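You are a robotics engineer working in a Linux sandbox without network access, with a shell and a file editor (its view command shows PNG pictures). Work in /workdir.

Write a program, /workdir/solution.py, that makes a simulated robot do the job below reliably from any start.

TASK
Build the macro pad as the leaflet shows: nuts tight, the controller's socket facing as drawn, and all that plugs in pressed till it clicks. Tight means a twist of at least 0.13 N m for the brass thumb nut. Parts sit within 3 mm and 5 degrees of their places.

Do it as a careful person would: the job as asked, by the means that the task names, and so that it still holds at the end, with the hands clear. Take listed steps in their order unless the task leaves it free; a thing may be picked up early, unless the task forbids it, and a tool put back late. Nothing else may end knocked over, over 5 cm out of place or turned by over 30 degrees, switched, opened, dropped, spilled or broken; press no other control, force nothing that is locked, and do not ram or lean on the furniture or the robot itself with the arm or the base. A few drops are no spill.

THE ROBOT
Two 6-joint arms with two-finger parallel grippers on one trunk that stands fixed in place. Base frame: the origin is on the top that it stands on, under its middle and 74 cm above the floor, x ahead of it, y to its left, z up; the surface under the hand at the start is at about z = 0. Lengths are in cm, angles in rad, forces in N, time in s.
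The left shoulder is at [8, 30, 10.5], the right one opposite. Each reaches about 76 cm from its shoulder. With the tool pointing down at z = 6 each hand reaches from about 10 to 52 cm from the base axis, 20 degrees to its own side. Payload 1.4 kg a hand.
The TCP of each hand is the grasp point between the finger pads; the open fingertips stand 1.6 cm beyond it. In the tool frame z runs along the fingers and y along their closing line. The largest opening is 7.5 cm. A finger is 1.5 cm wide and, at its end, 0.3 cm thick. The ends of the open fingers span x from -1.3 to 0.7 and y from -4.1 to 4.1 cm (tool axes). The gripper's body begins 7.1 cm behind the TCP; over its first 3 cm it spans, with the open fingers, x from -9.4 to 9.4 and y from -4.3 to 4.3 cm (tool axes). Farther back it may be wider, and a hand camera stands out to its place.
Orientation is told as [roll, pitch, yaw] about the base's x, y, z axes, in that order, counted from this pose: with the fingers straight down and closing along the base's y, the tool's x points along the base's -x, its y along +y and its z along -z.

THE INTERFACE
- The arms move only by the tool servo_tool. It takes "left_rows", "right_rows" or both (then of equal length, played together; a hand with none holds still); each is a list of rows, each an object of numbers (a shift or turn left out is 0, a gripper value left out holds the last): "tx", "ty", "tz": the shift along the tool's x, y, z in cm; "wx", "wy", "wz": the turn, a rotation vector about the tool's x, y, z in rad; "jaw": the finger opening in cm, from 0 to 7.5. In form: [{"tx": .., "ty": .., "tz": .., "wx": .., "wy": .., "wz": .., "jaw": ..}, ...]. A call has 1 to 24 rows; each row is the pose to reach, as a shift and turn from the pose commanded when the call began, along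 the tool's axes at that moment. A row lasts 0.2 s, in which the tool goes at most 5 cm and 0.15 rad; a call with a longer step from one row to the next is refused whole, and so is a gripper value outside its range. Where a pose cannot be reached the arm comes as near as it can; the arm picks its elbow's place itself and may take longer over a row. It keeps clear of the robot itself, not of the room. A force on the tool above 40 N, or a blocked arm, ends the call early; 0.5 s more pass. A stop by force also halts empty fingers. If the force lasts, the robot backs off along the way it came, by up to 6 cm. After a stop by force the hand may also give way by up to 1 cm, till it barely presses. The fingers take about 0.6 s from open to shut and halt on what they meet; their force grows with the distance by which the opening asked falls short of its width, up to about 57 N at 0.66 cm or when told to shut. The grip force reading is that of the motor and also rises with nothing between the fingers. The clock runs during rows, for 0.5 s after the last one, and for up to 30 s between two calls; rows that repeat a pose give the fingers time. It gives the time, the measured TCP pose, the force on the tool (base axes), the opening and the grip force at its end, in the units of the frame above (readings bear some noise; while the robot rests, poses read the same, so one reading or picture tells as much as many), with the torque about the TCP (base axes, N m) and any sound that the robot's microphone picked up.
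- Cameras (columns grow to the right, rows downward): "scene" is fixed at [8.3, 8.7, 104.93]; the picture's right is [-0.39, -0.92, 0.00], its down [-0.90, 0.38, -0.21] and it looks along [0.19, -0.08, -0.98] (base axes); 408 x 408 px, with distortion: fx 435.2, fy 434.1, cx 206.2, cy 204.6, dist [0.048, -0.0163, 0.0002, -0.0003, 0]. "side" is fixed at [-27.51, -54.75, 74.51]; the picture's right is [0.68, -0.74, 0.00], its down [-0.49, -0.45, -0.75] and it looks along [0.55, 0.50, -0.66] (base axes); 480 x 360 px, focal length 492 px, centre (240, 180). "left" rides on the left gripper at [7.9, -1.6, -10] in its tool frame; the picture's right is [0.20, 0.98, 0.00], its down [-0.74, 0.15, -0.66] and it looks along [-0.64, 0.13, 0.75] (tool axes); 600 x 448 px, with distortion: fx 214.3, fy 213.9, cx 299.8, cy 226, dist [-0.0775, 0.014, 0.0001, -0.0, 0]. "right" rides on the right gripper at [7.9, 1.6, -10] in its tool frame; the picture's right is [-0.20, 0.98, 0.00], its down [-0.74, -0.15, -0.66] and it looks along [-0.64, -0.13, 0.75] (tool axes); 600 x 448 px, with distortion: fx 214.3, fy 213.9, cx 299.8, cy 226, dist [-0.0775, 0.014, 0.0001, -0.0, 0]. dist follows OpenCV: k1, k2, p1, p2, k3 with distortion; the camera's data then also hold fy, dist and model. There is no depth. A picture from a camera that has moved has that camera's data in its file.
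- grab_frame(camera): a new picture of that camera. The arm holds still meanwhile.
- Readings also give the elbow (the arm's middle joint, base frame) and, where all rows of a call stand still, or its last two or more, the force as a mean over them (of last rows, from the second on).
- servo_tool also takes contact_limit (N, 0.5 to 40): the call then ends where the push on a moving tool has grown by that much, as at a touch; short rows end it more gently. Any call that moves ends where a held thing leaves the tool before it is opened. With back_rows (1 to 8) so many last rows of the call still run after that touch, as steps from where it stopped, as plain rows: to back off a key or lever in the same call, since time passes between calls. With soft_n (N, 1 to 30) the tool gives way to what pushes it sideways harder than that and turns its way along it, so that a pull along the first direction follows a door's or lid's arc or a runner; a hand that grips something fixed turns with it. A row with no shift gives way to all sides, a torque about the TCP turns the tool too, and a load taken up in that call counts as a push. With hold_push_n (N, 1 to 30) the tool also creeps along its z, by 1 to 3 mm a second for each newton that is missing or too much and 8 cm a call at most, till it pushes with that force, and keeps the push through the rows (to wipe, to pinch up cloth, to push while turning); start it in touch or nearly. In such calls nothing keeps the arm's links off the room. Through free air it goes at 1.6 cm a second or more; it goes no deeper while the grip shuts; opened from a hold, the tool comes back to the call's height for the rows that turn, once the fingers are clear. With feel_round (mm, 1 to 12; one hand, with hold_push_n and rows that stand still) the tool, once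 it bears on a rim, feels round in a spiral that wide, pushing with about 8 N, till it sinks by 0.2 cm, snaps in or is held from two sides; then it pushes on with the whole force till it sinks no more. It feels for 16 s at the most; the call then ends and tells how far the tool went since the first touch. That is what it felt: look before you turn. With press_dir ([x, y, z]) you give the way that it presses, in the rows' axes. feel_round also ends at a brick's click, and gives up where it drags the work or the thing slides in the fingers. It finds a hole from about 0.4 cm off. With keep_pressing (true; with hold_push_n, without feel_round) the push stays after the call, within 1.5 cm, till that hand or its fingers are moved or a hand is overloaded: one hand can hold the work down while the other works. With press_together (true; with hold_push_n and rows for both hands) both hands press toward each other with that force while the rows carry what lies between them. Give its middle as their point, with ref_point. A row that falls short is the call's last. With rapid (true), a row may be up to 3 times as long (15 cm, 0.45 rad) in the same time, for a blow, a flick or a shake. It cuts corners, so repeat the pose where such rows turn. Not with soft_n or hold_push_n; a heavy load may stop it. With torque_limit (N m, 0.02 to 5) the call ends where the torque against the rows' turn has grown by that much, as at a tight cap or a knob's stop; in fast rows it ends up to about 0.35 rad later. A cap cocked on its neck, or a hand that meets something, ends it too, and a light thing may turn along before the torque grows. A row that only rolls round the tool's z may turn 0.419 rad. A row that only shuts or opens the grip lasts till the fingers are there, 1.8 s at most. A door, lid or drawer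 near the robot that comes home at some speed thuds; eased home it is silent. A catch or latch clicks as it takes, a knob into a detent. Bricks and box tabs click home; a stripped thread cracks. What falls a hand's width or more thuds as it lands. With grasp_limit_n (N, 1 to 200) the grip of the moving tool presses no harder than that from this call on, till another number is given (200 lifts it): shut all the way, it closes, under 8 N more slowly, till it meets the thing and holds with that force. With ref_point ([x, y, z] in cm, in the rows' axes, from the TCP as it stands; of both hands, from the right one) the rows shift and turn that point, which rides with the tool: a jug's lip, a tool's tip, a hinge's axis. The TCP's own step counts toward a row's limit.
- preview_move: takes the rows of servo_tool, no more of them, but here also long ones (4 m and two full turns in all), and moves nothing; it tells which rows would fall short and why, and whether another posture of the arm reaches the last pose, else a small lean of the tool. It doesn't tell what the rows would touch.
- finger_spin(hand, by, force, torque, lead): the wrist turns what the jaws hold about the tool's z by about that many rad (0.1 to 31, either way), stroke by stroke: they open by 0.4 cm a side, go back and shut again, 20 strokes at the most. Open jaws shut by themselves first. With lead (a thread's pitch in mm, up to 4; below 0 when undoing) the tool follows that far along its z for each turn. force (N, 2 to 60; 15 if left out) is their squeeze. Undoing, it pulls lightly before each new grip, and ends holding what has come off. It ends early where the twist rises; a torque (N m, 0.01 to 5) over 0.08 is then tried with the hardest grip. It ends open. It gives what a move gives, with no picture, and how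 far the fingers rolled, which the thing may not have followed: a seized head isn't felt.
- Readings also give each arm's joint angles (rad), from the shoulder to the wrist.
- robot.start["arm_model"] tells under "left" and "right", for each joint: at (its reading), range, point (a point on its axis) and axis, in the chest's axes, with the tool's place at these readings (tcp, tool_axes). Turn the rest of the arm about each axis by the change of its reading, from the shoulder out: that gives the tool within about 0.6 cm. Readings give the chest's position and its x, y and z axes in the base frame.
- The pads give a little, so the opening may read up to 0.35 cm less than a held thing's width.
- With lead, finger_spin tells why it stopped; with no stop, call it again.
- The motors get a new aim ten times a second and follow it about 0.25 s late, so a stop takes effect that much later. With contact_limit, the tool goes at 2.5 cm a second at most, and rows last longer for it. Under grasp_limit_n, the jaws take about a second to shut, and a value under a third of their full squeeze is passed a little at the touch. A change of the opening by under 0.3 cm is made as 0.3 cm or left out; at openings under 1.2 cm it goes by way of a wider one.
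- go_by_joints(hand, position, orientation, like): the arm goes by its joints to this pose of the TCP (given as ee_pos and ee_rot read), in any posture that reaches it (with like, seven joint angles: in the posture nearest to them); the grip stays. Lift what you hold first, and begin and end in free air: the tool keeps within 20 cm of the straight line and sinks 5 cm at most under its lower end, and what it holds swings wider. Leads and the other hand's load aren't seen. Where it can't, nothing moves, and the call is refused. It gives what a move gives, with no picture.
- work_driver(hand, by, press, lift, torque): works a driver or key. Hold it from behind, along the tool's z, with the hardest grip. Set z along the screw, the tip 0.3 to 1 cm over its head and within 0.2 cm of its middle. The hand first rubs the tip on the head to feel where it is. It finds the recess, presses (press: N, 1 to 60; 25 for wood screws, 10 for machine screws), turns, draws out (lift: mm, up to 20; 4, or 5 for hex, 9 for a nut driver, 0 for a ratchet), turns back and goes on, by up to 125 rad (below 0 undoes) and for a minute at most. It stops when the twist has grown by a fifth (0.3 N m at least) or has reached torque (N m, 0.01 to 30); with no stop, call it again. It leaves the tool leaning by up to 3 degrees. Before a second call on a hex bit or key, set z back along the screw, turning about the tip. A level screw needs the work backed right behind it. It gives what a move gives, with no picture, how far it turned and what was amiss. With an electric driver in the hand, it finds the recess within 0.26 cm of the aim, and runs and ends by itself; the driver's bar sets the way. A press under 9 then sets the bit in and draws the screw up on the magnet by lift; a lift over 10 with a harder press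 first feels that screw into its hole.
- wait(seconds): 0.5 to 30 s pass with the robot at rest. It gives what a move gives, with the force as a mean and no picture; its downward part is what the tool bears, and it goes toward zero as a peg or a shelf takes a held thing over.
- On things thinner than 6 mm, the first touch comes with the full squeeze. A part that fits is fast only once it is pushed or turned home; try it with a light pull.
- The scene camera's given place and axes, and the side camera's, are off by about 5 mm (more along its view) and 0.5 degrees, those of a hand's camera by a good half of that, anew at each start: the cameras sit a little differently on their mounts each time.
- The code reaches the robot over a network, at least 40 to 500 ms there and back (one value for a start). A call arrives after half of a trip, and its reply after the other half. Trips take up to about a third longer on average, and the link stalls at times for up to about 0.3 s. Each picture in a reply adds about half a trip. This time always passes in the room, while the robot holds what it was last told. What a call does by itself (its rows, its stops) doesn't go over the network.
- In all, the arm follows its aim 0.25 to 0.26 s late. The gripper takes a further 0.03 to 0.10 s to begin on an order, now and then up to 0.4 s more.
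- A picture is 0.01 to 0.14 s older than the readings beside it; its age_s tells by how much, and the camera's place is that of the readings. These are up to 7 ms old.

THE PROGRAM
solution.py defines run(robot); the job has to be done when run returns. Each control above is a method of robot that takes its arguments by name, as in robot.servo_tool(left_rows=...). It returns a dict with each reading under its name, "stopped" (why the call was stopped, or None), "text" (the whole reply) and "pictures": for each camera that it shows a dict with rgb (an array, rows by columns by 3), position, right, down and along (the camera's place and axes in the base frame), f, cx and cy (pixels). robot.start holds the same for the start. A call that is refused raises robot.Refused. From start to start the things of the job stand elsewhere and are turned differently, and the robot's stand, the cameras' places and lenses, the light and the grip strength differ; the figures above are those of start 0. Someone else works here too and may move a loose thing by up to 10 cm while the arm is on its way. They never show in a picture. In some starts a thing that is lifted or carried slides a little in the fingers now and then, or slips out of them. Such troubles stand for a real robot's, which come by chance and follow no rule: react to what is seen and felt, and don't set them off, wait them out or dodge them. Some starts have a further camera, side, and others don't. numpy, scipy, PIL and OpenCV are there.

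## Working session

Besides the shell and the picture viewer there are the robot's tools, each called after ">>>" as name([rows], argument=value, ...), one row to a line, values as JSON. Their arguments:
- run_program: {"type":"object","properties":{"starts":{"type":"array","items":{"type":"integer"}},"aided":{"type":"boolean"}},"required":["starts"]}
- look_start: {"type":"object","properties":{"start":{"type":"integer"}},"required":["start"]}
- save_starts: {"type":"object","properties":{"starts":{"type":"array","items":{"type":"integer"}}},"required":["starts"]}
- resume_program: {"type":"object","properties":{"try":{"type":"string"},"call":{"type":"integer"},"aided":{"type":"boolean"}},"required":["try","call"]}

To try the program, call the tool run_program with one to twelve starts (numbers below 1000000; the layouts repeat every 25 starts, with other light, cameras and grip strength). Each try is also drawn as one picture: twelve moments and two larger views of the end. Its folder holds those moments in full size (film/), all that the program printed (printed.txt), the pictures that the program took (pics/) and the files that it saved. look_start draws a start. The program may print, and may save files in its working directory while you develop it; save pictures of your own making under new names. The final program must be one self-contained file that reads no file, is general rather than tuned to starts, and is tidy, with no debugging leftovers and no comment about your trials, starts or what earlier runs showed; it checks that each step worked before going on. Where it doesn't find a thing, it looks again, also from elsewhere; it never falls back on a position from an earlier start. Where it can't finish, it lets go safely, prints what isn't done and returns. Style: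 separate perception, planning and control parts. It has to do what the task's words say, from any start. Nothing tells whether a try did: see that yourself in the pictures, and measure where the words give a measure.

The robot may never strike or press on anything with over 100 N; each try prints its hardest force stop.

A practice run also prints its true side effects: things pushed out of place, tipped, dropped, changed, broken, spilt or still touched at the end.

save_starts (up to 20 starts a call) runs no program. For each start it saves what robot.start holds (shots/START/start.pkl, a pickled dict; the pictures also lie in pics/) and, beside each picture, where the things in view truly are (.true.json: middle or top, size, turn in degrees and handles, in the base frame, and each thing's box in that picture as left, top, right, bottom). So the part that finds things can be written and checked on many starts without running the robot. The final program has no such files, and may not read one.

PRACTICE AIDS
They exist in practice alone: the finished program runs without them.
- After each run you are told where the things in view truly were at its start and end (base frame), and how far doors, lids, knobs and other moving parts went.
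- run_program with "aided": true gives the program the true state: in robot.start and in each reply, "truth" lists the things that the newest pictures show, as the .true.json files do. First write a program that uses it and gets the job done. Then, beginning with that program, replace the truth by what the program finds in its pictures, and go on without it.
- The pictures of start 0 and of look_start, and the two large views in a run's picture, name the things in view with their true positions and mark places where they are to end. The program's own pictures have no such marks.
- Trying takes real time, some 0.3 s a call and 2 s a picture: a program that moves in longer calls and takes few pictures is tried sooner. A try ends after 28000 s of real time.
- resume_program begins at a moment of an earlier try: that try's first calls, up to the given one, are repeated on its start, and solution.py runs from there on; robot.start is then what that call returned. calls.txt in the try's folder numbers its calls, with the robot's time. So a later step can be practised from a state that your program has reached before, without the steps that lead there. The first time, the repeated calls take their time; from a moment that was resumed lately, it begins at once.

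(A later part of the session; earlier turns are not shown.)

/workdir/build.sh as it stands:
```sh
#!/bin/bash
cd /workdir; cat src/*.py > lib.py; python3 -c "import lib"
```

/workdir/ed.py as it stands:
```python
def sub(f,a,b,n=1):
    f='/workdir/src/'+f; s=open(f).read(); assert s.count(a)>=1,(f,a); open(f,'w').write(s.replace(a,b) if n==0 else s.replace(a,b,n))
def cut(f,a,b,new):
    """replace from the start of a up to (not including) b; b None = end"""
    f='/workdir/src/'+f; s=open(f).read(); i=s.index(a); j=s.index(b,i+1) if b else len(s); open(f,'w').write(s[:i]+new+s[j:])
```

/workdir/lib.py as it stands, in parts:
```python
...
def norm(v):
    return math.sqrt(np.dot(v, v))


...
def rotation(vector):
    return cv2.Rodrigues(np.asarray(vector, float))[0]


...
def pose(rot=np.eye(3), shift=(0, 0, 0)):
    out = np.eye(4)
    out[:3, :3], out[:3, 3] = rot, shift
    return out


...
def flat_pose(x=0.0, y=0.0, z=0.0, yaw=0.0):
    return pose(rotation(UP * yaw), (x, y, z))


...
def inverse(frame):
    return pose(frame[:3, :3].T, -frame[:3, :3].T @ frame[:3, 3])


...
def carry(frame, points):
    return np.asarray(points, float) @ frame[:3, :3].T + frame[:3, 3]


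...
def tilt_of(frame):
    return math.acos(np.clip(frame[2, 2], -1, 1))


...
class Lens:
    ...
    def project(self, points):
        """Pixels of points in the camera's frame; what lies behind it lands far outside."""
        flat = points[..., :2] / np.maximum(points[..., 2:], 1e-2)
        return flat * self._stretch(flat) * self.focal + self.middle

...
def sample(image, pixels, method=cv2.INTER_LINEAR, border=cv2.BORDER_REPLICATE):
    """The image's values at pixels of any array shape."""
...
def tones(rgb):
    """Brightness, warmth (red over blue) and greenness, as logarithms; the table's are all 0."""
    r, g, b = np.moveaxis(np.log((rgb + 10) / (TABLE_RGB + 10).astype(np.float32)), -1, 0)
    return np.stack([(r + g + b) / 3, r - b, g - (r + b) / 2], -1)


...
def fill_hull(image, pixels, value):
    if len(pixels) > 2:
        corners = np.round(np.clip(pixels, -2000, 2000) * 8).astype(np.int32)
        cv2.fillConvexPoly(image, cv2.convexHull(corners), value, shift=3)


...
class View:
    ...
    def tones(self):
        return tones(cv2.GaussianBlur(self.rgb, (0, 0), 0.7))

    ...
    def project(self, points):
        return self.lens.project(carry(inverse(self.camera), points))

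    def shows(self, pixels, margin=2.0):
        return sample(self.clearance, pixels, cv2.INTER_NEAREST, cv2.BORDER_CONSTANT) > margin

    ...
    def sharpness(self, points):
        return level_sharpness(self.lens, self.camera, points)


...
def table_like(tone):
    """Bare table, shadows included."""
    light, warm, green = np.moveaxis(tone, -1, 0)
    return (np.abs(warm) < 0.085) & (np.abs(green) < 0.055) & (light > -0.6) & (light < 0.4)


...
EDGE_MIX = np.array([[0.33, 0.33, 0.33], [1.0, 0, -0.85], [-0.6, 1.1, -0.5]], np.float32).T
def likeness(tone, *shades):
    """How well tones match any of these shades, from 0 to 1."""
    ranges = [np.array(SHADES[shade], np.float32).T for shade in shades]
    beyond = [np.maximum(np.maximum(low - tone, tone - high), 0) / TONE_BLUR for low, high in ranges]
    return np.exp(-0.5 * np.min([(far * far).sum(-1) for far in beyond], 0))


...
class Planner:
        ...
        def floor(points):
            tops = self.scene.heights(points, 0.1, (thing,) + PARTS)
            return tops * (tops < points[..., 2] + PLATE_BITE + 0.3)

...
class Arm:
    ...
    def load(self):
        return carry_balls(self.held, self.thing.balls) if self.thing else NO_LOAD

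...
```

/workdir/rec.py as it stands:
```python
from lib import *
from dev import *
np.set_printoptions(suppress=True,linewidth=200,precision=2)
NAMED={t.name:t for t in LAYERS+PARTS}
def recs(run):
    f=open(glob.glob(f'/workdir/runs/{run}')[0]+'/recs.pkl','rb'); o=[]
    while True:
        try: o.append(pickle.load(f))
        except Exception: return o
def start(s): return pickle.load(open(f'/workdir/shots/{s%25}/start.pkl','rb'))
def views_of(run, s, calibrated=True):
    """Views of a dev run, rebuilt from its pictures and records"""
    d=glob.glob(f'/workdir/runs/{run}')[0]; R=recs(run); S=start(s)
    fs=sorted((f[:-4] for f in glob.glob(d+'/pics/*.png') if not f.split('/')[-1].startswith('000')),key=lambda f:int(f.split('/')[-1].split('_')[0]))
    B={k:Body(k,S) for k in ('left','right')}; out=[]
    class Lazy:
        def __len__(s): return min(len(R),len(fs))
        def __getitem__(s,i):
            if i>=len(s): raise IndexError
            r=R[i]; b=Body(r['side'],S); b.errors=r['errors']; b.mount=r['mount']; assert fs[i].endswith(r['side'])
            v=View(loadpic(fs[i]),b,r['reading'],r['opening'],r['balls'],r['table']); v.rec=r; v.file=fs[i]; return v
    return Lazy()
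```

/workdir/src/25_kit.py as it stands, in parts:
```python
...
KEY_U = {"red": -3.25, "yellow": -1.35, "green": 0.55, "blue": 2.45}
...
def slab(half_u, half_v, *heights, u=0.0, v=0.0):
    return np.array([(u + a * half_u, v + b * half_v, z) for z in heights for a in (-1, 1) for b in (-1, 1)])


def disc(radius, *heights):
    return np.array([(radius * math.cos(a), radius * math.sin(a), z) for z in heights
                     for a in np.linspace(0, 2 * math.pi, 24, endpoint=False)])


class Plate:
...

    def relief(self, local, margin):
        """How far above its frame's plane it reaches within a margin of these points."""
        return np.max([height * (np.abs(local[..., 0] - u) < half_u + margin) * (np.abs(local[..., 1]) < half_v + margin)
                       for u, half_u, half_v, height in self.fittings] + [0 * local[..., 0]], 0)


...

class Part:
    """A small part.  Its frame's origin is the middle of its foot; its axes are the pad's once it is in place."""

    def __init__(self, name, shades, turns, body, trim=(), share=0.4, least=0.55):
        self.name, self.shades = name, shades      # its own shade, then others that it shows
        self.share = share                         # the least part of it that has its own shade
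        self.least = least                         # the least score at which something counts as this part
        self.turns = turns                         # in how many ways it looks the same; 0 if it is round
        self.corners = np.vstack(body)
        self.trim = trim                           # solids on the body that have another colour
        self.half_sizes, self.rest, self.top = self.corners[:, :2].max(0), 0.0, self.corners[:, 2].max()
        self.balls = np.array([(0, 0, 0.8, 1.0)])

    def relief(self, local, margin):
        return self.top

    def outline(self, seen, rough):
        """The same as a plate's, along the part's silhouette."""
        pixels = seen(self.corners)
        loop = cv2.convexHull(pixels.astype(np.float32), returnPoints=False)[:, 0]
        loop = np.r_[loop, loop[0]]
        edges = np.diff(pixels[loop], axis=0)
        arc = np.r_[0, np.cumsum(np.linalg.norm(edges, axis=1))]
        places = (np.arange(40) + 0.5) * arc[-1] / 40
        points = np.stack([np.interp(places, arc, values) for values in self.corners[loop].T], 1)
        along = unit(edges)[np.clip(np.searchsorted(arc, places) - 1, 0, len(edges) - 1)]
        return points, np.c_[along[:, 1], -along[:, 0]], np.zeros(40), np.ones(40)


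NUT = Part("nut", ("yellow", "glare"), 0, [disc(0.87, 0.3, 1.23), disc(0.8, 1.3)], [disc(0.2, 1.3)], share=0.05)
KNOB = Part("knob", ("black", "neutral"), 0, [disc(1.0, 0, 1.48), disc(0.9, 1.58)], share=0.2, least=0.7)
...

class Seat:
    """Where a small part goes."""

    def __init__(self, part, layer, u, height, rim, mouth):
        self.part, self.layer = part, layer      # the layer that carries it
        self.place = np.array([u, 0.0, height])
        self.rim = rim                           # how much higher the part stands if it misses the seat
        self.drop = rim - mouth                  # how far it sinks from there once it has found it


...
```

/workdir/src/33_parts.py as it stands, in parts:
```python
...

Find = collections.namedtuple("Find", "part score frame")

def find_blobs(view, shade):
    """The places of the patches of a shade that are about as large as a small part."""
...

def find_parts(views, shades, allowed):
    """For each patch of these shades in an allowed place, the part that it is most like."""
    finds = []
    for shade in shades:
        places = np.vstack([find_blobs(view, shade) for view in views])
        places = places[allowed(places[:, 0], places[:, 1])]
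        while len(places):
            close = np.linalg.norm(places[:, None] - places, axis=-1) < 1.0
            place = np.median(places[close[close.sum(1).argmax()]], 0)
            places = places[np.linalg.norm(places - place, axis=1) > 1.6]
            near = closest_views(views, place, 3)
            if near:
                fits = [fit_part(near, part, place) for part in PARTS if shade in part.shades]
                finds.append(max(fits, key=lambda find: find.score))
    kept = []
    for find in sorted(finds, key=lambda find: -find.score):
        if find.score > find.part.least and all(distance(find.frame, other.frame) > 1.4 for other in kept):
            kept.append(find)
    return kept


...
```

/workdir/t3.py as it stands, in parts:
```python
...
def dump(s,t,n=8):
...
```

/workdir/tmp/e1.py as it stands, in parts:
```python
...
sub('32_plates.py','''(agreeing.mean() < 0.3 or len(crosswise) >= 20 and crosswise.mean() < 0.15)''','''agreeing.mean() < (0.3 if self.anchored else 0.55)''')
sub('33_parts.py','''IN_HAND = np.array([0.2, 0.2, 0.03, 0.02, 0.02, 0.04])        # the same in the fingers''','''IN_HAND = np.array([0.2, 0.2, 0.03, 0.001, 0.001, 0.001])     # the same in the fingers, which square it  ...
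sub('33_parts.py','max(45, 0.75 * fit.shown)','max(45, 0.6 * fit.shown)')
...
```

```bash
cd /workdir; python3 - <<'E'
from ed import *
cut('25_kit.py', "class Part:", "    def relief(self, local, margin):\n        return self.top", '''class Part:
    """A small part.  Its frame's origin is the middle of its foot; its axes are the pad's once it is in place."""

    def __init__(self, name, shades, turns, body, trim=(), share=0.4, least=0.55, solids=(), topples=()):
        self.name, self.shades = name, shades      # its own shade, then others that it shows
        self.share = share                         # the least part of it that has its own shade
        self.least = least                         # the least score at which something counts as this part
        self.turns = turns                         # in how many ways it looks the same; 0 if it is round
        self.corners = np.vstack(body)
        self.trim = trim                           # solids on the body that have another colour
        self.solids = solids                       # all of it from the foot up, each solid with its paint
        self.half_sizes, self.rest, self.top = self.corners[:, :2].max(0), 0.0, self.corners[:, 2].max()
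        self.balls = np.array([(0, 0, 0.8, 1.0)])
        self.whole, self.lie, self.righting = self, np.eye(4), np.eye(4)
        self.toppled = [Toppled(self, angle) for angle in topples]

''')
cut('25_kit.py', "NUT = Part(", "class Seat:", '''class Toppled(Part):
    """A part that has fallen over about its v axis, taken as a thing of its own with a level frame."""

    def __init__(self, part, angle):
        def lie(tilt):
            corners = carry(pose(rotation([0, tilt, 0])), np.vstack([solid for solid, _ in part.solids]))
            return pose(rotation([0, tilt, 0]), [-(corners[:, 0].max() + corners[:, 0].min()) / 2, 0, -corners[:, 2].min()])

        super().__init__(part.name, part.shades, 1, [carry(lie(angle), solid) for solid, _ in part.solids], solids=part.solids)
        self.whole, self.lie = part, lie(angle)      # the part, and its pose in this frame
        self.roll = min(angle, 1.2)                  # how far a hand turns it back in one go
        self.righting = lie(angle - self.roll) @ inverse(self.lie)


OWN, DARK, LIGHT = 1, 2, 3      # paints
NUT = Part("nut", ("yellow", "glare"), 0, [disc(0.87, 0.3, 1.23), disc(0.8, 1.3)], [disc(0.2, 1.3)], share=0.05)
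KNOB = Part("knob", ("black", "neutral"), 0, [disc(1.0, 0, 1.48), disc(0.9, 1.58)], share=0.2, least=0.7)
CONTROLLER = Part("controller", ("blue", "sheen"), 1, [slab(0.9, 1.7, 0.64, 0.8)],
                  [slab(0.42, 0.33, 0.8, 1.1, v=1.45)] + [slab(0.06, 0.8, 0.8, 1.2, u=u) for u in (-0.42, 0.42)]
                  + [slab(0.48, 0.06, 0.8, 1.2, v=v) for v in (-0.74, 0.74)], share=0.1, least=0.4)
DISPLAY_SOLIDS = [(slab(0.2, 0.55, 0, 0.57), DARK), (slab(0.74, 1.49, 0.57, 0.72), OWN), (slab(0.62, 1.3, 0.72, 0.98), DARK)]
DISPLAY = Part("display", ("purple", "neutral", "black"), 2, [solid for solid, _ in DISPLAY_SOLIDS[1:]], share=0.12, least=0.65,
               solids=DISPLAY_SOLIDS, topples=(0.785, math.pi))
SWITCH_BODY = np.vstack([slab(0.775, 0.775, 0.47, 0.57), slab(0.71, 0.71, 0.92), slab(0.59, 0.59, 1.12)])
SWITCH_STEM = disc(0.17, 1.12, 1.5)
SWITCHES = {colour: Part(colour + " switch", (colour,), 4, [SWITCH_BODY], [SWITCH_STEM], topples=(1.68, 2.42),
                         solids=[(slab(0.66, 0.66, 0, 0.47), DARK), (SWITCH_BODY, OWN), (SWITCH_STEM, LIGHT)]) for colour in KEY_U}
CAP_BODY = np.vstack([slab(0.875, 0.875, 0), slab(0.835, 0.835, 0.5), slab(0.655, 0.655, 1.08)])
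CAPS = {colour: Part(colour + " keycap", (colour,), 4, [CAP_BODY], [disc(0.38, 1.08)], topples=(1.65, math.pi),
                     solids=[(CAP_BODY, OWN), (disc(0.3, 1.08, 1.09), LIGHT)]) for colour in KEY_U}
PARTS = (NUT, KNOB, CONTROLLER, DISPLAY, *SWITCHES.values(), *CAPS.values())


''')
sub('33_parts.py', "def find_parts(views, shades, allowed):", '''class Patch:
    """The piece of a view round a small part, to which paintings of the part are compared."""

    def __init__(self, view, shade, place):
        pixels = view.project(place + disc(2.1, -0.3, 0.5))
        self.view, self.corner = view, np.floor(pixels.min(0))
        self.size = np.minimum(np.ceil(pixels.max(0)) - self.corner, 160).astype(int)
        window = np.stack(np.meshgrid(*map(np.arange, self.size)), -1) + self.corner
        rgb, self.shown = sample(view.rgb, window), view.shows(window, 2)
        tone = tones(rgb)
        own, bare = likeness(tone, shade) * self.shown + 1e-6, table_like(tone) * self.shown + 1e-6
        own, bare = (np.tensordot(weights, rgb, 2) / weights.sum() for weights in (own, bare))
        self.paints = (np.array([bare, own, [0.3 * bare[0]] * 3, [1.5 * bare[0]] * 3]) @ EDGE_MIX).astype(np.float32)
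        self.colours, self.scale = rgb @ EDGE_MIX, (0.3 * bare[0]) ** 2
        self.blank = self.misfit(self.paints[0])

    def misfit(self, painting):
        square = ((self.colours - painting) ** 2).sum(-1)[self.shown]
        return (square / (square + self.scale)).sum()

    def gain(self, thing, frame):
        """How much better the thing at this pose explains the patch than bare table does, in square cm."""
        to_camera = inverse(self.view.camera) @ frame @ thing.lie
        canvas = np.zeros((3 * self.size[1], 3 * self.size[0]), np.uint8)
        for solid, paint in thing.solids[::1 if inverse(to_camera)[2, 3] > 0.6 else -1]:
            fill_hull(canvas, 3 * (self.view.lens.project(carry(to_camera, solid)) - self.corner) + 1, paint)
        painting = cv2.GaussianBlur(cv2.resize(self.paints[canvas], tuple(self.size), interpolation=cv2.INTER_AREA), (0, 0), 1.0)
        return (self.blank - self.misfit(painting)) * (to_camera[2, 3] / self.view.lens.focal[0]) ** 2


def fit_stance(patches, thing, place):
    """The pose on the table near a place at which a painting of a thing best matches the patches, with its gain."""
    def climb(gain, spot, strides):
        for stride in strides:
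            for _ in range(4):
                tries = [spot + way * stride * axis for axis in np.eye(3) for way in (1, -1)]
                better, there = max(((worth(other), other) for other in tries), key=lambda pair: pair[0])
                if better <= gain:
                    break
                gain, spot = better, there
        return gain, spot

    def worth(spot):
        return np.mean([patch.gain(thing, flat_pose(spot[0], spot[1], 0, 0.7 * spot[2])) for patch in patches])

    starts = [np.r_[place[:2], yaw / 0.7] for yaw in np.arange(0, 2 * math.pi / thing.turns, math.pi / 6)]
    rough = sorted((climb(worth(spot), spot, (0.3,)) for spot in starts), key=lambda pair: -pair[0])
    gain, spot = max((climb(*pair, (0.15, 0.07, 0.03)) for pair in rough[:3]), key=lambda pair: pair[0])
    return gain, flat_pose(spot[0], spot[1], 0, 0.7 * spot[2])


def find_parts(views, shades, allowed):''')
E
./build.sh; cat > t.py <<'E'
from rec import *
import sys,time,collections
NM={'small display':DISPLAY,**{c+' key switch':p for c,p in SWITCHES.items()},**{c+' keycap':p for c,p in CAPS.items()}}
rng=np.random.default_rng(0); res=[]; t0=time.time(); cnt=collections.Counter()
half=int(sys.argv[1])
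for d in sorted(glob.glob('runs/03[89]_*'))[half::2]:
    run=d.split('/')[1]; s=int(run.split('start')[1]); R=recs(run)
    if not R: continue
    V=views_of(run,s)
    for i,r in enumerate(R):
        if r['thing'] or not r['errors'].any() or i>=len(V): continue
        c=[t for t in r['truth'] if t['name'] in NM and t['centre'][2]<1.0 and norm(np.array(t['centre'][:2])-r['reading'][:2,3])<7]
        for t in c:
            key=(run,t['name'][-6:],round(t['tilt']/20))
            if cnt[key]>=(4 if t['tilt']>20 or 'disp' in t['name'] else 2): continue
            v=V[i]; p=NM[t['name']]; ctr=np.array(t['centre'])
            if not v.shows(v.project(ctr+disc(1.3,0)[::3]),2).mean()>.8: continue
            b=find_blobs(v,p.shades[0]); 
            if p is DISPLAY: b=np.vstack([b,find_blobs(v,'black')])
            if not len(b) or np.linalg.norm(b-ctr,axis=1).min()>1.5: print('no blob',run,i,t); continue
            place=b[np.linalg.norm(b-ctr,axis=1).argmin()]; cnt[key]+=1
            pa=[Patch(v,p.shades[0],place)]; forms=[f for q in PARTS if q.shades[0]==p.shades[0] and q.solids for f in ([q]+(q.toppled if q is p else []))]
            fits=[(f,)+fit_stance(pa,f,place) for f in forms]
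            res.append((run,i,t,[(f.name,round(np.degrees(tilt_of(f.lie))),g,fr) for f,g,fr in fits],v.sharpness(ctr)))
pickle.dump(res,open(f'tmp/st{half}.pkl','wb')); print(time.time()-t0,len(res))
E
cat > t2.py <<'E'
from rec import *
res=sum((pickle.load(open(f'tmp/st{h}.pkl','rb')) for h in (0,1)),[]); G={}
for run,i,t,fits,sh in res:
    up=max(g for n,a,g,f in fits if a==0); n,a,g,f=max((x for x in fits if x[1]),key=lambda x:x[2])
    G.setdefault((t['name'].split()[-1],round(t['tilt']/15)*15),[]).append((round(g/max(up,.1),2),a,round(max(g,up),1),round(norm(f[:2,3]-t['centre'][:2]),1),run[1:3]+run[9:],i))
for k in sorted(G):
    L=sorted(G[k]); print(k,len(L),'ratios',np.percentile([x[0] for x in L],[0,10,50,90,100]),'gain',np.percentile([x[2] for x in L],[0,50,100]),'worst',*[tuple(map(str,x)) for x in (L[-3:] if k[1]==0 else L[:4])])
E
python3 t.py 0 & python3 t.py 1; wait; python3 t2.py | tr -d "'"
```

```text
32.344693183898926 68
33.89519500732422 73
(display, 0) 44 ratios [0.78 0.84 0.92 0.97 5.89] gain [0.5 2.9 3.2] worst (0.99, 45, 2.9, 0.3, 3912, 18) (5.47, 180, 0.5, 0.7, 388, 19) (5.89, 180, 0.6, 0.6, 388, 18)
(display, 45) 45 ratios [0.91 0.99 1.08 1.22 1.44] gain [1.2 2.7 3.5] worst (0.91, 45, 2.6, 0.1, 386, 20) (0.91, 45, 2.7, 0.2, 386, 24) (0.94, 45, 2.6, 0.2, 386, 25) (0.95, 45, 2.6, 0.2, 386, 21)
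(display, 105) 2 ratios [2.04 2.1  2.33 2.56 2.62] gain [1.9 1.9 1.9] worst (2.04, 180, 1.9, 0.8, 3921, 41) (2.62, 180, 1.9, 0.9, 3921, 42)
(display, 180) 9 ratios [ 2.31  2.37 11.66 19.72 20.02] gain [1.7 2.  2.4] worst (2.31, 180, 2.3, 0.2, 3921, 45) (2.38, 180, 2.4, 0.2, 3921, 52) (3.33, 180, 2.2, 0.1, 3921, 48) (11.1, 180, 2.0, 0.2, 3919, 52)
(keycap, 0) 16 ratios [0.81 0.81 0.86 0.9  0.9 ] gain [1.5 1.8 2. ] worst (0.89, 180, 1.6, 0.2, 3823, 49) (0.9, 180, 1.9, 0.2, 3821, 26) (0.9, 180, 2.0, 0.2, 3821, 27)
(keycap, 180) 1 ratios [1.13 1.13 1.13 1.13 1.13] gain [1.9 1.9 1.9] worst (1.13, 180, 1.9, 0.0, 3822, 55)
(switch, 0) 22 ratios [0.43 0.44 0.48 0.55 0.58] gain [1.4  1.85 2.1 ] worst (0.55, 96, 1.7, 0.1, 390, 21) (0.56, 96, 1.5, 0.5, 3821, 22) (0.58, 96, 1.8, 0.6, 3812, 21)
(switch, 135) 2 ratios [1.31 1.36 1.56 1.77 1.82] gain [0.7 1.  1.3] worst (1.31, 96, 0.7, 0.5, 383, 52) (1.82, 96, 1.3, 0.3, 383, 55)
```

```bash
cd /workdir; cat > t2b.py <<'E'
from rec import *
res=sum((pickle.load(open(f'tmp/st{h}.pkl','rb')) for h in (0,1)),[]); L=[]
for run,i,t,fits,sh in res:
    if 'disp' not in t['name'] or t['tilt']>60: continue
    r=fits[1][2]/max(fits[0][2],.1); L.append((t['tilt']>20,r,run,i,t,fits))
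A=sorted([x for x in L if x[0]],key=lambda x:x[1]); B=sorted([x for x in L if not x[0]],key=lambda x:-x[1])
rows=[]
for _,r,run,i,t,fits in [A[0],A[4],A[5],A[7],B[0],B[2],B[4],B[20]]:
    v=views_of(run,int(run.split('start')[1]))[i]; p=Patch(v,'purple',np.array(t['centre'])); ims=[p.colours]
    for th,(n,a,g,f) in zip((DISPLAY,DISPLAY.toppled[0]),fits):
        o=[]; old=p.misfit; p.misfit=lambda x:(o.append(x),0)[1]; p.gain(th,f); p.misfit=old; ims.append(o[0])
    ims=[cv2.resize(np.clip(x@np.linalg.inv(EDGE_MIX)*1.5,0,255).astype(np.uint8),(180,180),interpolation=cv2.INTER_CUBIC) for x in ims]
    cv2.putText(ims[0],f"{run[1:3]}.{run[9:]} t{t['tilt']} {r:.2f}",(2,12),0,.45,(255,255,0)); rows.append(np.hstack(ims))
cv2.imwrite('v/a.png',np.hstack([np.vstack(rows[:4]),np.vstack(rows[4:])])[...,::-1])
E
python3 t2b.py
```

```text
(no output)
```

View /workdir/v/a.png

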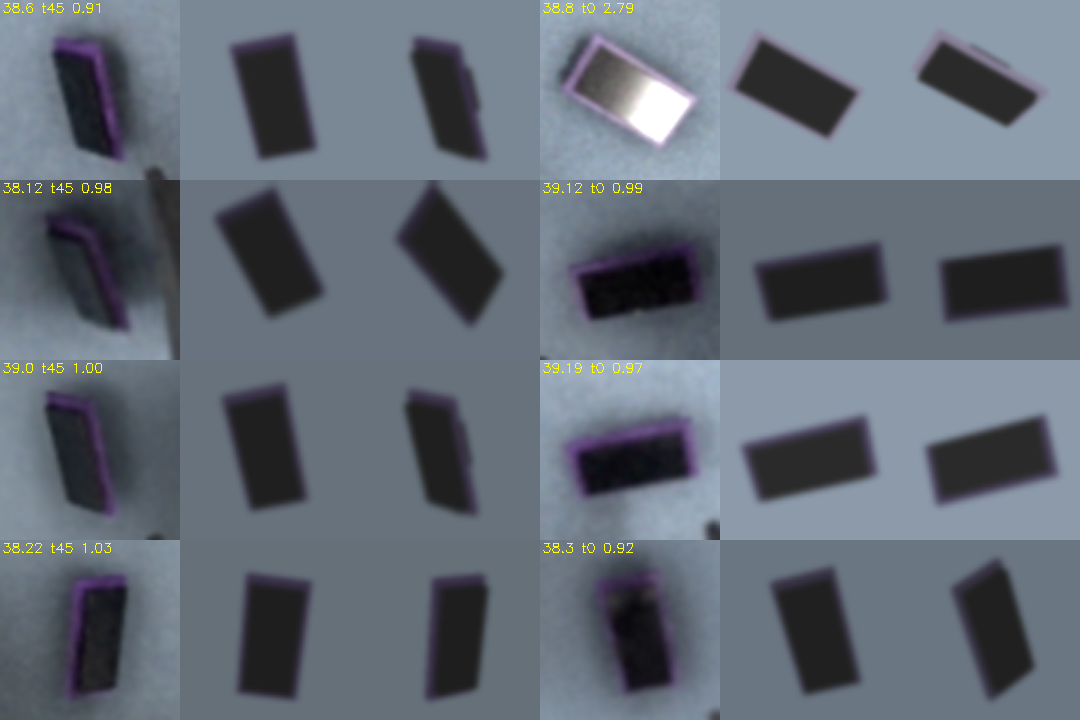

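```bash
cd /workdir; python3 - <<'E'
from ed import *
cut('33_parts.py', "        tone = tones(rgb)\n        own, bare", "    def gain(", '''        self.tones = tones(rgb)
        own, bare = likeness(self.tones, shade) * self.shown + 1e-6, table_like(self.tones) * self.shown + 1e-6
        own *= np.linalg.norm(self.tones[..., 1:], axis=-1) ** 4
        own, bare = (np.tensordot(weights, rgb, 2) / weights.sum() for weights in (own, bare))
        self.paints = np.array([bare, own, [0.25 * bare[0]] * 3, [1.5 * bare[0]] * 3], np.float32)
        self.weights = PAINT_WEIGHTS / max(norm(tones(own)[1:]), 0.3)
        self.blank = self.misfit(self.paints[0])

    def misfit(self, painting):
        square = (((self.tones - tones(painting)) * self.weights) ** 2).sum(-1)[self.shown]
        return (square / (square + 1)).sum()

''')
sub('33_parts.py', "Find = collections", "PAINT_WEIGHTS = np.array([0.15, 1.5, 2.0])                   # hue counts most, since shadows and glare change the brightness\n\nFind = collections")
sub('25_kit.py', "slab(0.62, 1.3, 0.72, 0.98), DARK", "slab(0.6, 1.27, 0.72, 0.98), DARK")
E
./build.sh; sed -i 's/^half=.*/half=int(sys.argv[1]); import lib; lib.PAINT_WEIGHTS=np.array(eval(sys.argv[2]))/' t.py; for w in "[.15,1.5,2]" "[.3,1.5,2]" "[.0,1.5,2.5]"; do python3 t.py 0 $w & python3 t.py 1 $w; wait; python3 t2.py | tr -d "'" | cut -c1-200; done
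```

```text
34.478907346725464 68
36.15122413635254 73
(display, 0) 44 ratios [0.73 0.78 1.06 1.72 2.02] gain [0.8 1.3 1.7] worst (1.76, 180, 1.4, 0.2, 3819, 27) (1.78, 180, 1.4, 0.2, 3819, 23) (2.02, 180, 1.2, 0.1, 3921, 16)
(display, 45) 45 ratios [1.34 1.49 2.9  6.59 7.78] gain [0.3 0.9 2. ] worst (1.34, 45, 1.5, 0.2, 3919, 23) (1.38, 45, 1.9, 0.1, 3822, 30) (1.44, 45, 1.7, 0.1, 3819, 42) (1.45, 45, 2.0, 0.1, 3922, 25)
(display, 105) 2 ratios [2.48 2.49 2.52 2.56 2.57] gain [2.7 2.8 2.9] worst (2.48, 180, 2.7, 0.8, 3921, 41) (2.57, 180, 2.9, 1.0, 3921, 42)
(display, 180) 9 ratios [2.24 2.26 2.45 2.73 2.79] gain [2.5 2.8 2.9] worst (2.24, 180, 2.9, 0.2, 3924, 47) (2.27, 180, 2.5, 0.2, 3921, 52) (2.28, 180, 2.7, 0.1, 3924, 46) (2.34, 180, 2.7, 0.1, 3919, 
(keycap, 0) 16 ratios [0.74 0.77 0.78 0.8  0.82] gain [2.  2.1 2.1] worst (0.79, 180, 2.1, 0.4, 386, 47) (0.81, 180, 2.1, 0.2, 3821, 27) (0.82, 180, 2.1, 0.2, 3823, 49)
(keycap, 180) 1 ratios [1.02 1.02 1.02 1.02 1.02] gain [2.1 2.1 2.1] worst (1.02, 180, 2.1, 0.1, 3822, 55)
(switch, 0) 22 ratios [0.42 0.54 0.69 0.71 0.73] gain [1.6 1.7 1.8] worst (0.71, 96, 1.7, 0.1, 3823, 22) (0.73, 96, 1.6, 0.1, 3823, 18) (0.73, 96, 1.6, 0.4, 388, 16)
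(switch, 135) 2 ratios [4.57 4.72 5.31 5.91 6.06] gain [0.6  0.65 0.7 ] worst (4.57, 139, 0.7, 0.4, 383, 52) (6.06, 96, 0.6, 0.3, 383, 55)
34.95174431800842 68
35.87996172904968 73
(display, 0) 44 ratios [0.78 0.82 0.99 1.29 1.4 ] gain [0.6 1.7 2.2] worst (1.34, 180, 1.7, 0.2, 3819, 23) (1.35, 180, 1.7, 0.2, 3819, 27) (1.4, 180, 0.7, 0.0, 388, 18)
(display, 45) 45 ratios [1.26 1.38 2.03 5.96 8.87] gain [0.5 1.4 2.3] worst (1.26, 45, 2.1, 0.2, 3919, 23) (1.3, 45, 2.3, 0.1, 3822, 30) (1.33, 45, 2.1, 0.1, 3819, 31) (1.37, 45, 1.9, 0.1, 3819, 42)
(display, 105) 2 ratios [2.67 2.68 2.74 2.8  2.81] gain [2.7  2.75 2.8 ] worst (2.67, 180, 2.7, 0.8, 3921, 41) (2.81, 180, 2.8, 1.0, 3921, 42)
(display, 180) 9 ratios [2.32 2.49 2.64 2.91 2.98] gain [2.6 2.8 2.8] worst (2.32, 180, 2.6, 0.2, 3921, 52) (2.53, 180, 2.6, 0.2, 3921, 45) (2.57, 180, 2.7, 0.1, 3919, 52) (2.63, 180, 2.8, 0.2, 3924, 
(keycap, 0) 16 ratios [0.74 0.77 0.78 0.8  0.81] gain [2.  2.1 2.1] worst (0.79, 180, 2.1, 0.4, 386, 47) (0.8, 180, 2.1, 0.2, 3821, 27) (0.81, 180, 2.1, 0.2, 3823, 49)
(keycap, 180) 1 ratios [1.02 1.02 1.02 1.02 1.02] gain [2. 2. 2.] worst (1.02, 180, 2.0, 0.1, 3822, 55)
(switch, 0) 22 ratios [0.38 0.54 0.68 0.7  0.72] gain [1.6 1.7 1.8] worst (0.7, 96, 1.7, 0.1, 3823, 22) (0.72, 96, 1.6, 0.1, 3823, 18) (0.72, 96, 1.6, 0.4, 388, 16)
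(switch, 135) 2 ratios [3.63 3.92 5.08 6.24 6.53] gain [0.6  0.65 0.7 ] worst (3.63, 139, 0.6, 0.4, 383, 52) (6.53, 96, 0.7, 0.3, 383, 55)
35.464561462402344 68
36.86660170555115 73
(display, 0) 44 ratios [0.61 0.7  1.06 2.2  3.16] gain [0.6 1.1 2.4] worst (2.25, 180, 1.3, 0.9, 3912, 22) (2.45, 180, 1.0, 0.2, 3919, 16) (3.16, 180, 0.9, 0.1, 3921, 16)
(display, 45) 45 ratios [1.45 1.71 3.06 5.58 8.34] gain [0.2 0.8 1.9] worst (1.45, 45, 1.6, 0.1, 3819, 42) (1.46, 45, 1.7, 0.1, 3822, 30) (1.5, 45, 1.3, 0.2, 3919, 23) (1.54, 45, 1.9, 0.1, 3922, 25)
(display, 105) 2 ratios [2.34 2.35 2.38 2.41 2.42] gain [3.  3.1 3.2] worst (2.34, 180, 3.0, 0.8, 3921, 41) (2.42, 180, 3.2, 1.0, 3921, 42)
(display, 180) 9 ratios [2.04 2.08 2.31 2.54 2.68] gain [2.7 3.1 3.2] worst (2.04, 180, 3.2, 0.2, 3924, 47) (2.09, 180, 2.9, 0.1, 3924, 46) (2.14, 180, 2.7, 0.2, 3921, 52) (2.18, 180, 3.0, 0.1, 3919, 
(keycap, 0) 16 ratios [0.74 0.76 0.78 0.8  0.81] gain [2.1 2.1 2.2] worst (0.79, 180, 2.1, 0.4, 386, 47) (0.8, 180, 2.2, 0.2, 3821, 27) (0.81, 180, 2.2, 0.2, 3823, 49)
(keycap, 180) 1 ratios [1.02 1.02 1.02 1.02 1.02] gain [2.1 2.1 2.1] worst (1.02, 180, 2.1, 0.1, 3822, 55)
(switch, 0) 22 ratios [0.43 0.53 0.68 0.7  0.73] gain [1.7  1.75 1.9 ] worst (0.7, 96, 1.7, 0.1, 3823, 22) (0.72, 96, 1.7, 0.1, 3823, 18) (0.73, 96, 1.7, 0.3, 388, 16)
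(switch, 135) 2 ratios [4.69 4.82 5.35 5.87 6.  ] gain [0.6  0.65 0.7 ] worst (4.69, 139, 0.7, 0.4, 383, 52) (6.0, 96, 0.6, 0.3, 383, 55)
```

```bash
cd /workdir; sed -i 's/topples=(0.785, math.pi))/topples=(0.785,))/' src/25_kit.py; sed -i 's/np.array(\[0.15, 1.5, 2.0\]) /np.array([0.3, 1.5, 2.0])  /' src/33_parts.py; ./build.sh;  for w in "[.3,1.5,2]" "[.45,1.5,2]"; do python3 t.py 0 $w & python3 t.py 1 $w; wait; python3 t2.py | tr -d "'" | cut -c1-220 | grep -v "105\|180) 9"; done; grep -A6 -m3 -E "take (display|red switch)" runs/038_start8/log.txt | cut -c1-170 | head -24
```

```text
27.434346675872803 68
29.144801139831543 73
(display, 0) 44 ratios [0.69 0.76 0.81 0.85 0.94] gain [0.5 1.5 2.2] worst (0.88, 45, 1.5, 0.1, 3824, 16) (0.88, 45, 1.5, 0.1, 3924, 16) (0.94, 45, 1.2, 0.2, 3823, 16)
(display, 45) 45 ratios [1.26 1.38 2.03 5.96 8.87] gain [0.5 1.4 2.3] worst (1.26, 45, 2.1, 0.2, 3919, 23) (1.3, 45, 2.3, 0.1, 3822, 30) (1.33, 45, 2.1, 0.1, 3819, 31) (1.37, 45, 1.9, 0.1, 3819, 42)
(keycap, 0) 16 ratios [0.74 0.77 0.78 0.8  0.81] gain [2.  2.1 2.1] worst (0.79, 180, 2.1, 0.4, 386, 47) (0.8, 180, 2.1, 0.2, 3821, 27) (0.81, 180, 2.1, 0.2, 3823, 49)
(keycap, 180) 1 ratios [1.02 1.02 1.02 1.02 1.02] gain [2. 2. 2.] worst (1.02, 180, 2.0, 0.1, 3822, 55)
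(switch, 0) 22 ratios [0.38 0.54 0.68 0.7  0.72] gain [1.6 1.7 1.8] worst (0.7, 96, 1.7, 0.1, 3823, 22) (0.72, 96, 1.6, 0.1, 3823, 18) (0.72, 96, 1.6, 0.4, 388, 16)
(switch, 135) 2 ratios [3.63 3.92 5.08 6.24 6.53] gain [0.6  0.65 0.7 ] worst (3.63, 139, 0.6, 0.4, 383, 52) (6.53, 96, 0.7, 0.3, 383, 55)
26.002264499664307 68
27.4104220867157 73
(display, 0) 44 ratios [0.73 0.77 0.82 0.88 1.35] gain [0.1 1.7 2.5] worst (0.95, 45, 1.4, 0.2, 3823, 16) (1.01, 45, 0.2, 0.2, 388, 19) (1.35, 45, 0.1, 0.2, 388, 18)
(display, 45) 45 ratios [ 1.23  1.34  1.91  5.26 10.57] gain [0.7 1.6 2.6] worst (1.23, 45, 2.4, 0.2, 3919, 23) (1.27, 45, 2.6, 0.1, 3822, 30) (1.28, 45, 2.4, 0.1, 3819, 31) (1.33, 45, 2.1, 0.2, 3819, 42)
(keycap, 0) 16 ratios [0.75 0.77 0.78 0.8  0.81] gain [2.  2.1 2.1] worst (0.79, 180, 2.1, 0.4, 386, 47) (0.8, 180, 2.1, 0.2, 3821, 27) (0.81, 180, 2.1, 0.2, 3823, 49)
(keycap, 180) 1 ratios [1.02 1.02 1.02 1.02 1.02] gain [2. 2. 2.] worst (1.02, 180, 2.0, 0.1, 3822, 55)
(switch, 0) 22 ratios [0.33 0.53 0.66 0.69 0.71] gain [1.6 1.7 1.8] worst (0.69, 96, 1.7, 0.1, 3823, 22) (0.7, 96, 1.6, 0.4, 388, 16) (0.71, 96, 1.6, 0.1, 3823, 18)
(switch, 135) 2 ratios [2.65 3.1  4.88 6.67 7.12] gain [0.5 0.6 0.7] worst (2.65, 139, 0.5, 0.4, 383, 52) (7.12, 96, 0.7, 0.3, 383, 55)
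  62.6 c34 take display [10.94 -0.48  0.  ] y-5 t0.0 right cost 0.1 yaw 90 at [0.   0.   1.88] pitch 0 fit=True touch=False
  85.0 c36   confirm [-0.15 -0.12  0.    0.    0.    1.14] true-bel [ 0.23 -0.02  0.01] dy-1 tilt0 [np.float64(0.88)]
  91.8 c43   closed w1.36 gf54.3 F[0.1, -0.1, 0.3] [ 0.09 -0.05  0.1  -0.06  0.03  0.05]
  93.4 c45   in hand ok 13/14 [-0.04 -0.03  0.01 -0.    0.    0.  ] true-bel [-0.02 -0.03  0.22] dy-1 tilt12
  93.4 c45   taken w1.36 gf54.8 F[-0.1, 0.1, -1.5] held [ 0.03  0.13  0.09 -0.    0.   -0.  ] true-bel [-0.01 -0.06  0.2 ] dy-1 tilt12
  93.4 c45 TILT display 0 1.36 true-bel [-0.01 -0.06  0.2 ] dy-1 tilt12
  93.4 c45 put display [10.94 -0.48  0.  ] y-5 t0.0
--
 101.2 c51 take red switch [16.49 -1.18  0.  ] y35 t0.0 right cost 0.0 yaw 0 at [0.  0.  2.4] pitch 0 fit=True touch=False
 103.7 c53   confirm [ 0.09 -0.1   0.    0.    0.   -0.24] true-bel [-0.02  0.    0.05] dy1 tilt0 [np.float64(0.99)]
 110.1 c60   closed w1.41 gf54.9 F[-0.9, 0.1, 0.2] [ 0.05 -0.04  0.09  0.03  0.16  0.14]
 117.2 c68 TROUBLE the fingers have missed the red switch ['_run_module_as_main', '_run_code', '<module>', 'take', 'close_on']
 117.2 c68    fingers [16.7  -1.    2.87] y-145 t179.5 w0.27 gf54.5 F[0.6, 0.4, 0.9]
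 119.5 c71 take display [10.94 -0.47  0.  ] y-5 t0.0 right cost 0.0 yaw 90 at [0.   0.   1.88] pitch 0 fit=True touch=False
 122.2 c73   confirm [-0.24 -0.18  0.    0.    0.   -1.91] true-bel [ 0.11 -0.08  0.01] dy2 tilt0 [np.float64(0.89)]
 131.1 c81   closed w1.39 gf53.6 F[0.2, 0.0, 0.0] [ 0.05 -0.01  0.19  0.2   0.04 -0.15]
 132.9 c83   in hand ok 13/13 [-0.06 -0.02  0.01  0.    0.   -0.  ] true-bel [ 0.04  0.07 -0.01] dy0 tilt5
 132.9 c83   taken w1.39 gf53.5 F[-0.4, -0.3, -1.3] held [ 0.02  0.11  0.18 -0.   -0.    0.  ] true-bel [ 0.04  0.05 -0.01] dy0 tilt5
 132.9 c83 TILT display 7 1.39 true-bel [ 0.04  0.05 -0.01] dy0 tilt5
 132.9 c83 put display [10.94 -0.47  0.  ] y-5 t0.0
```

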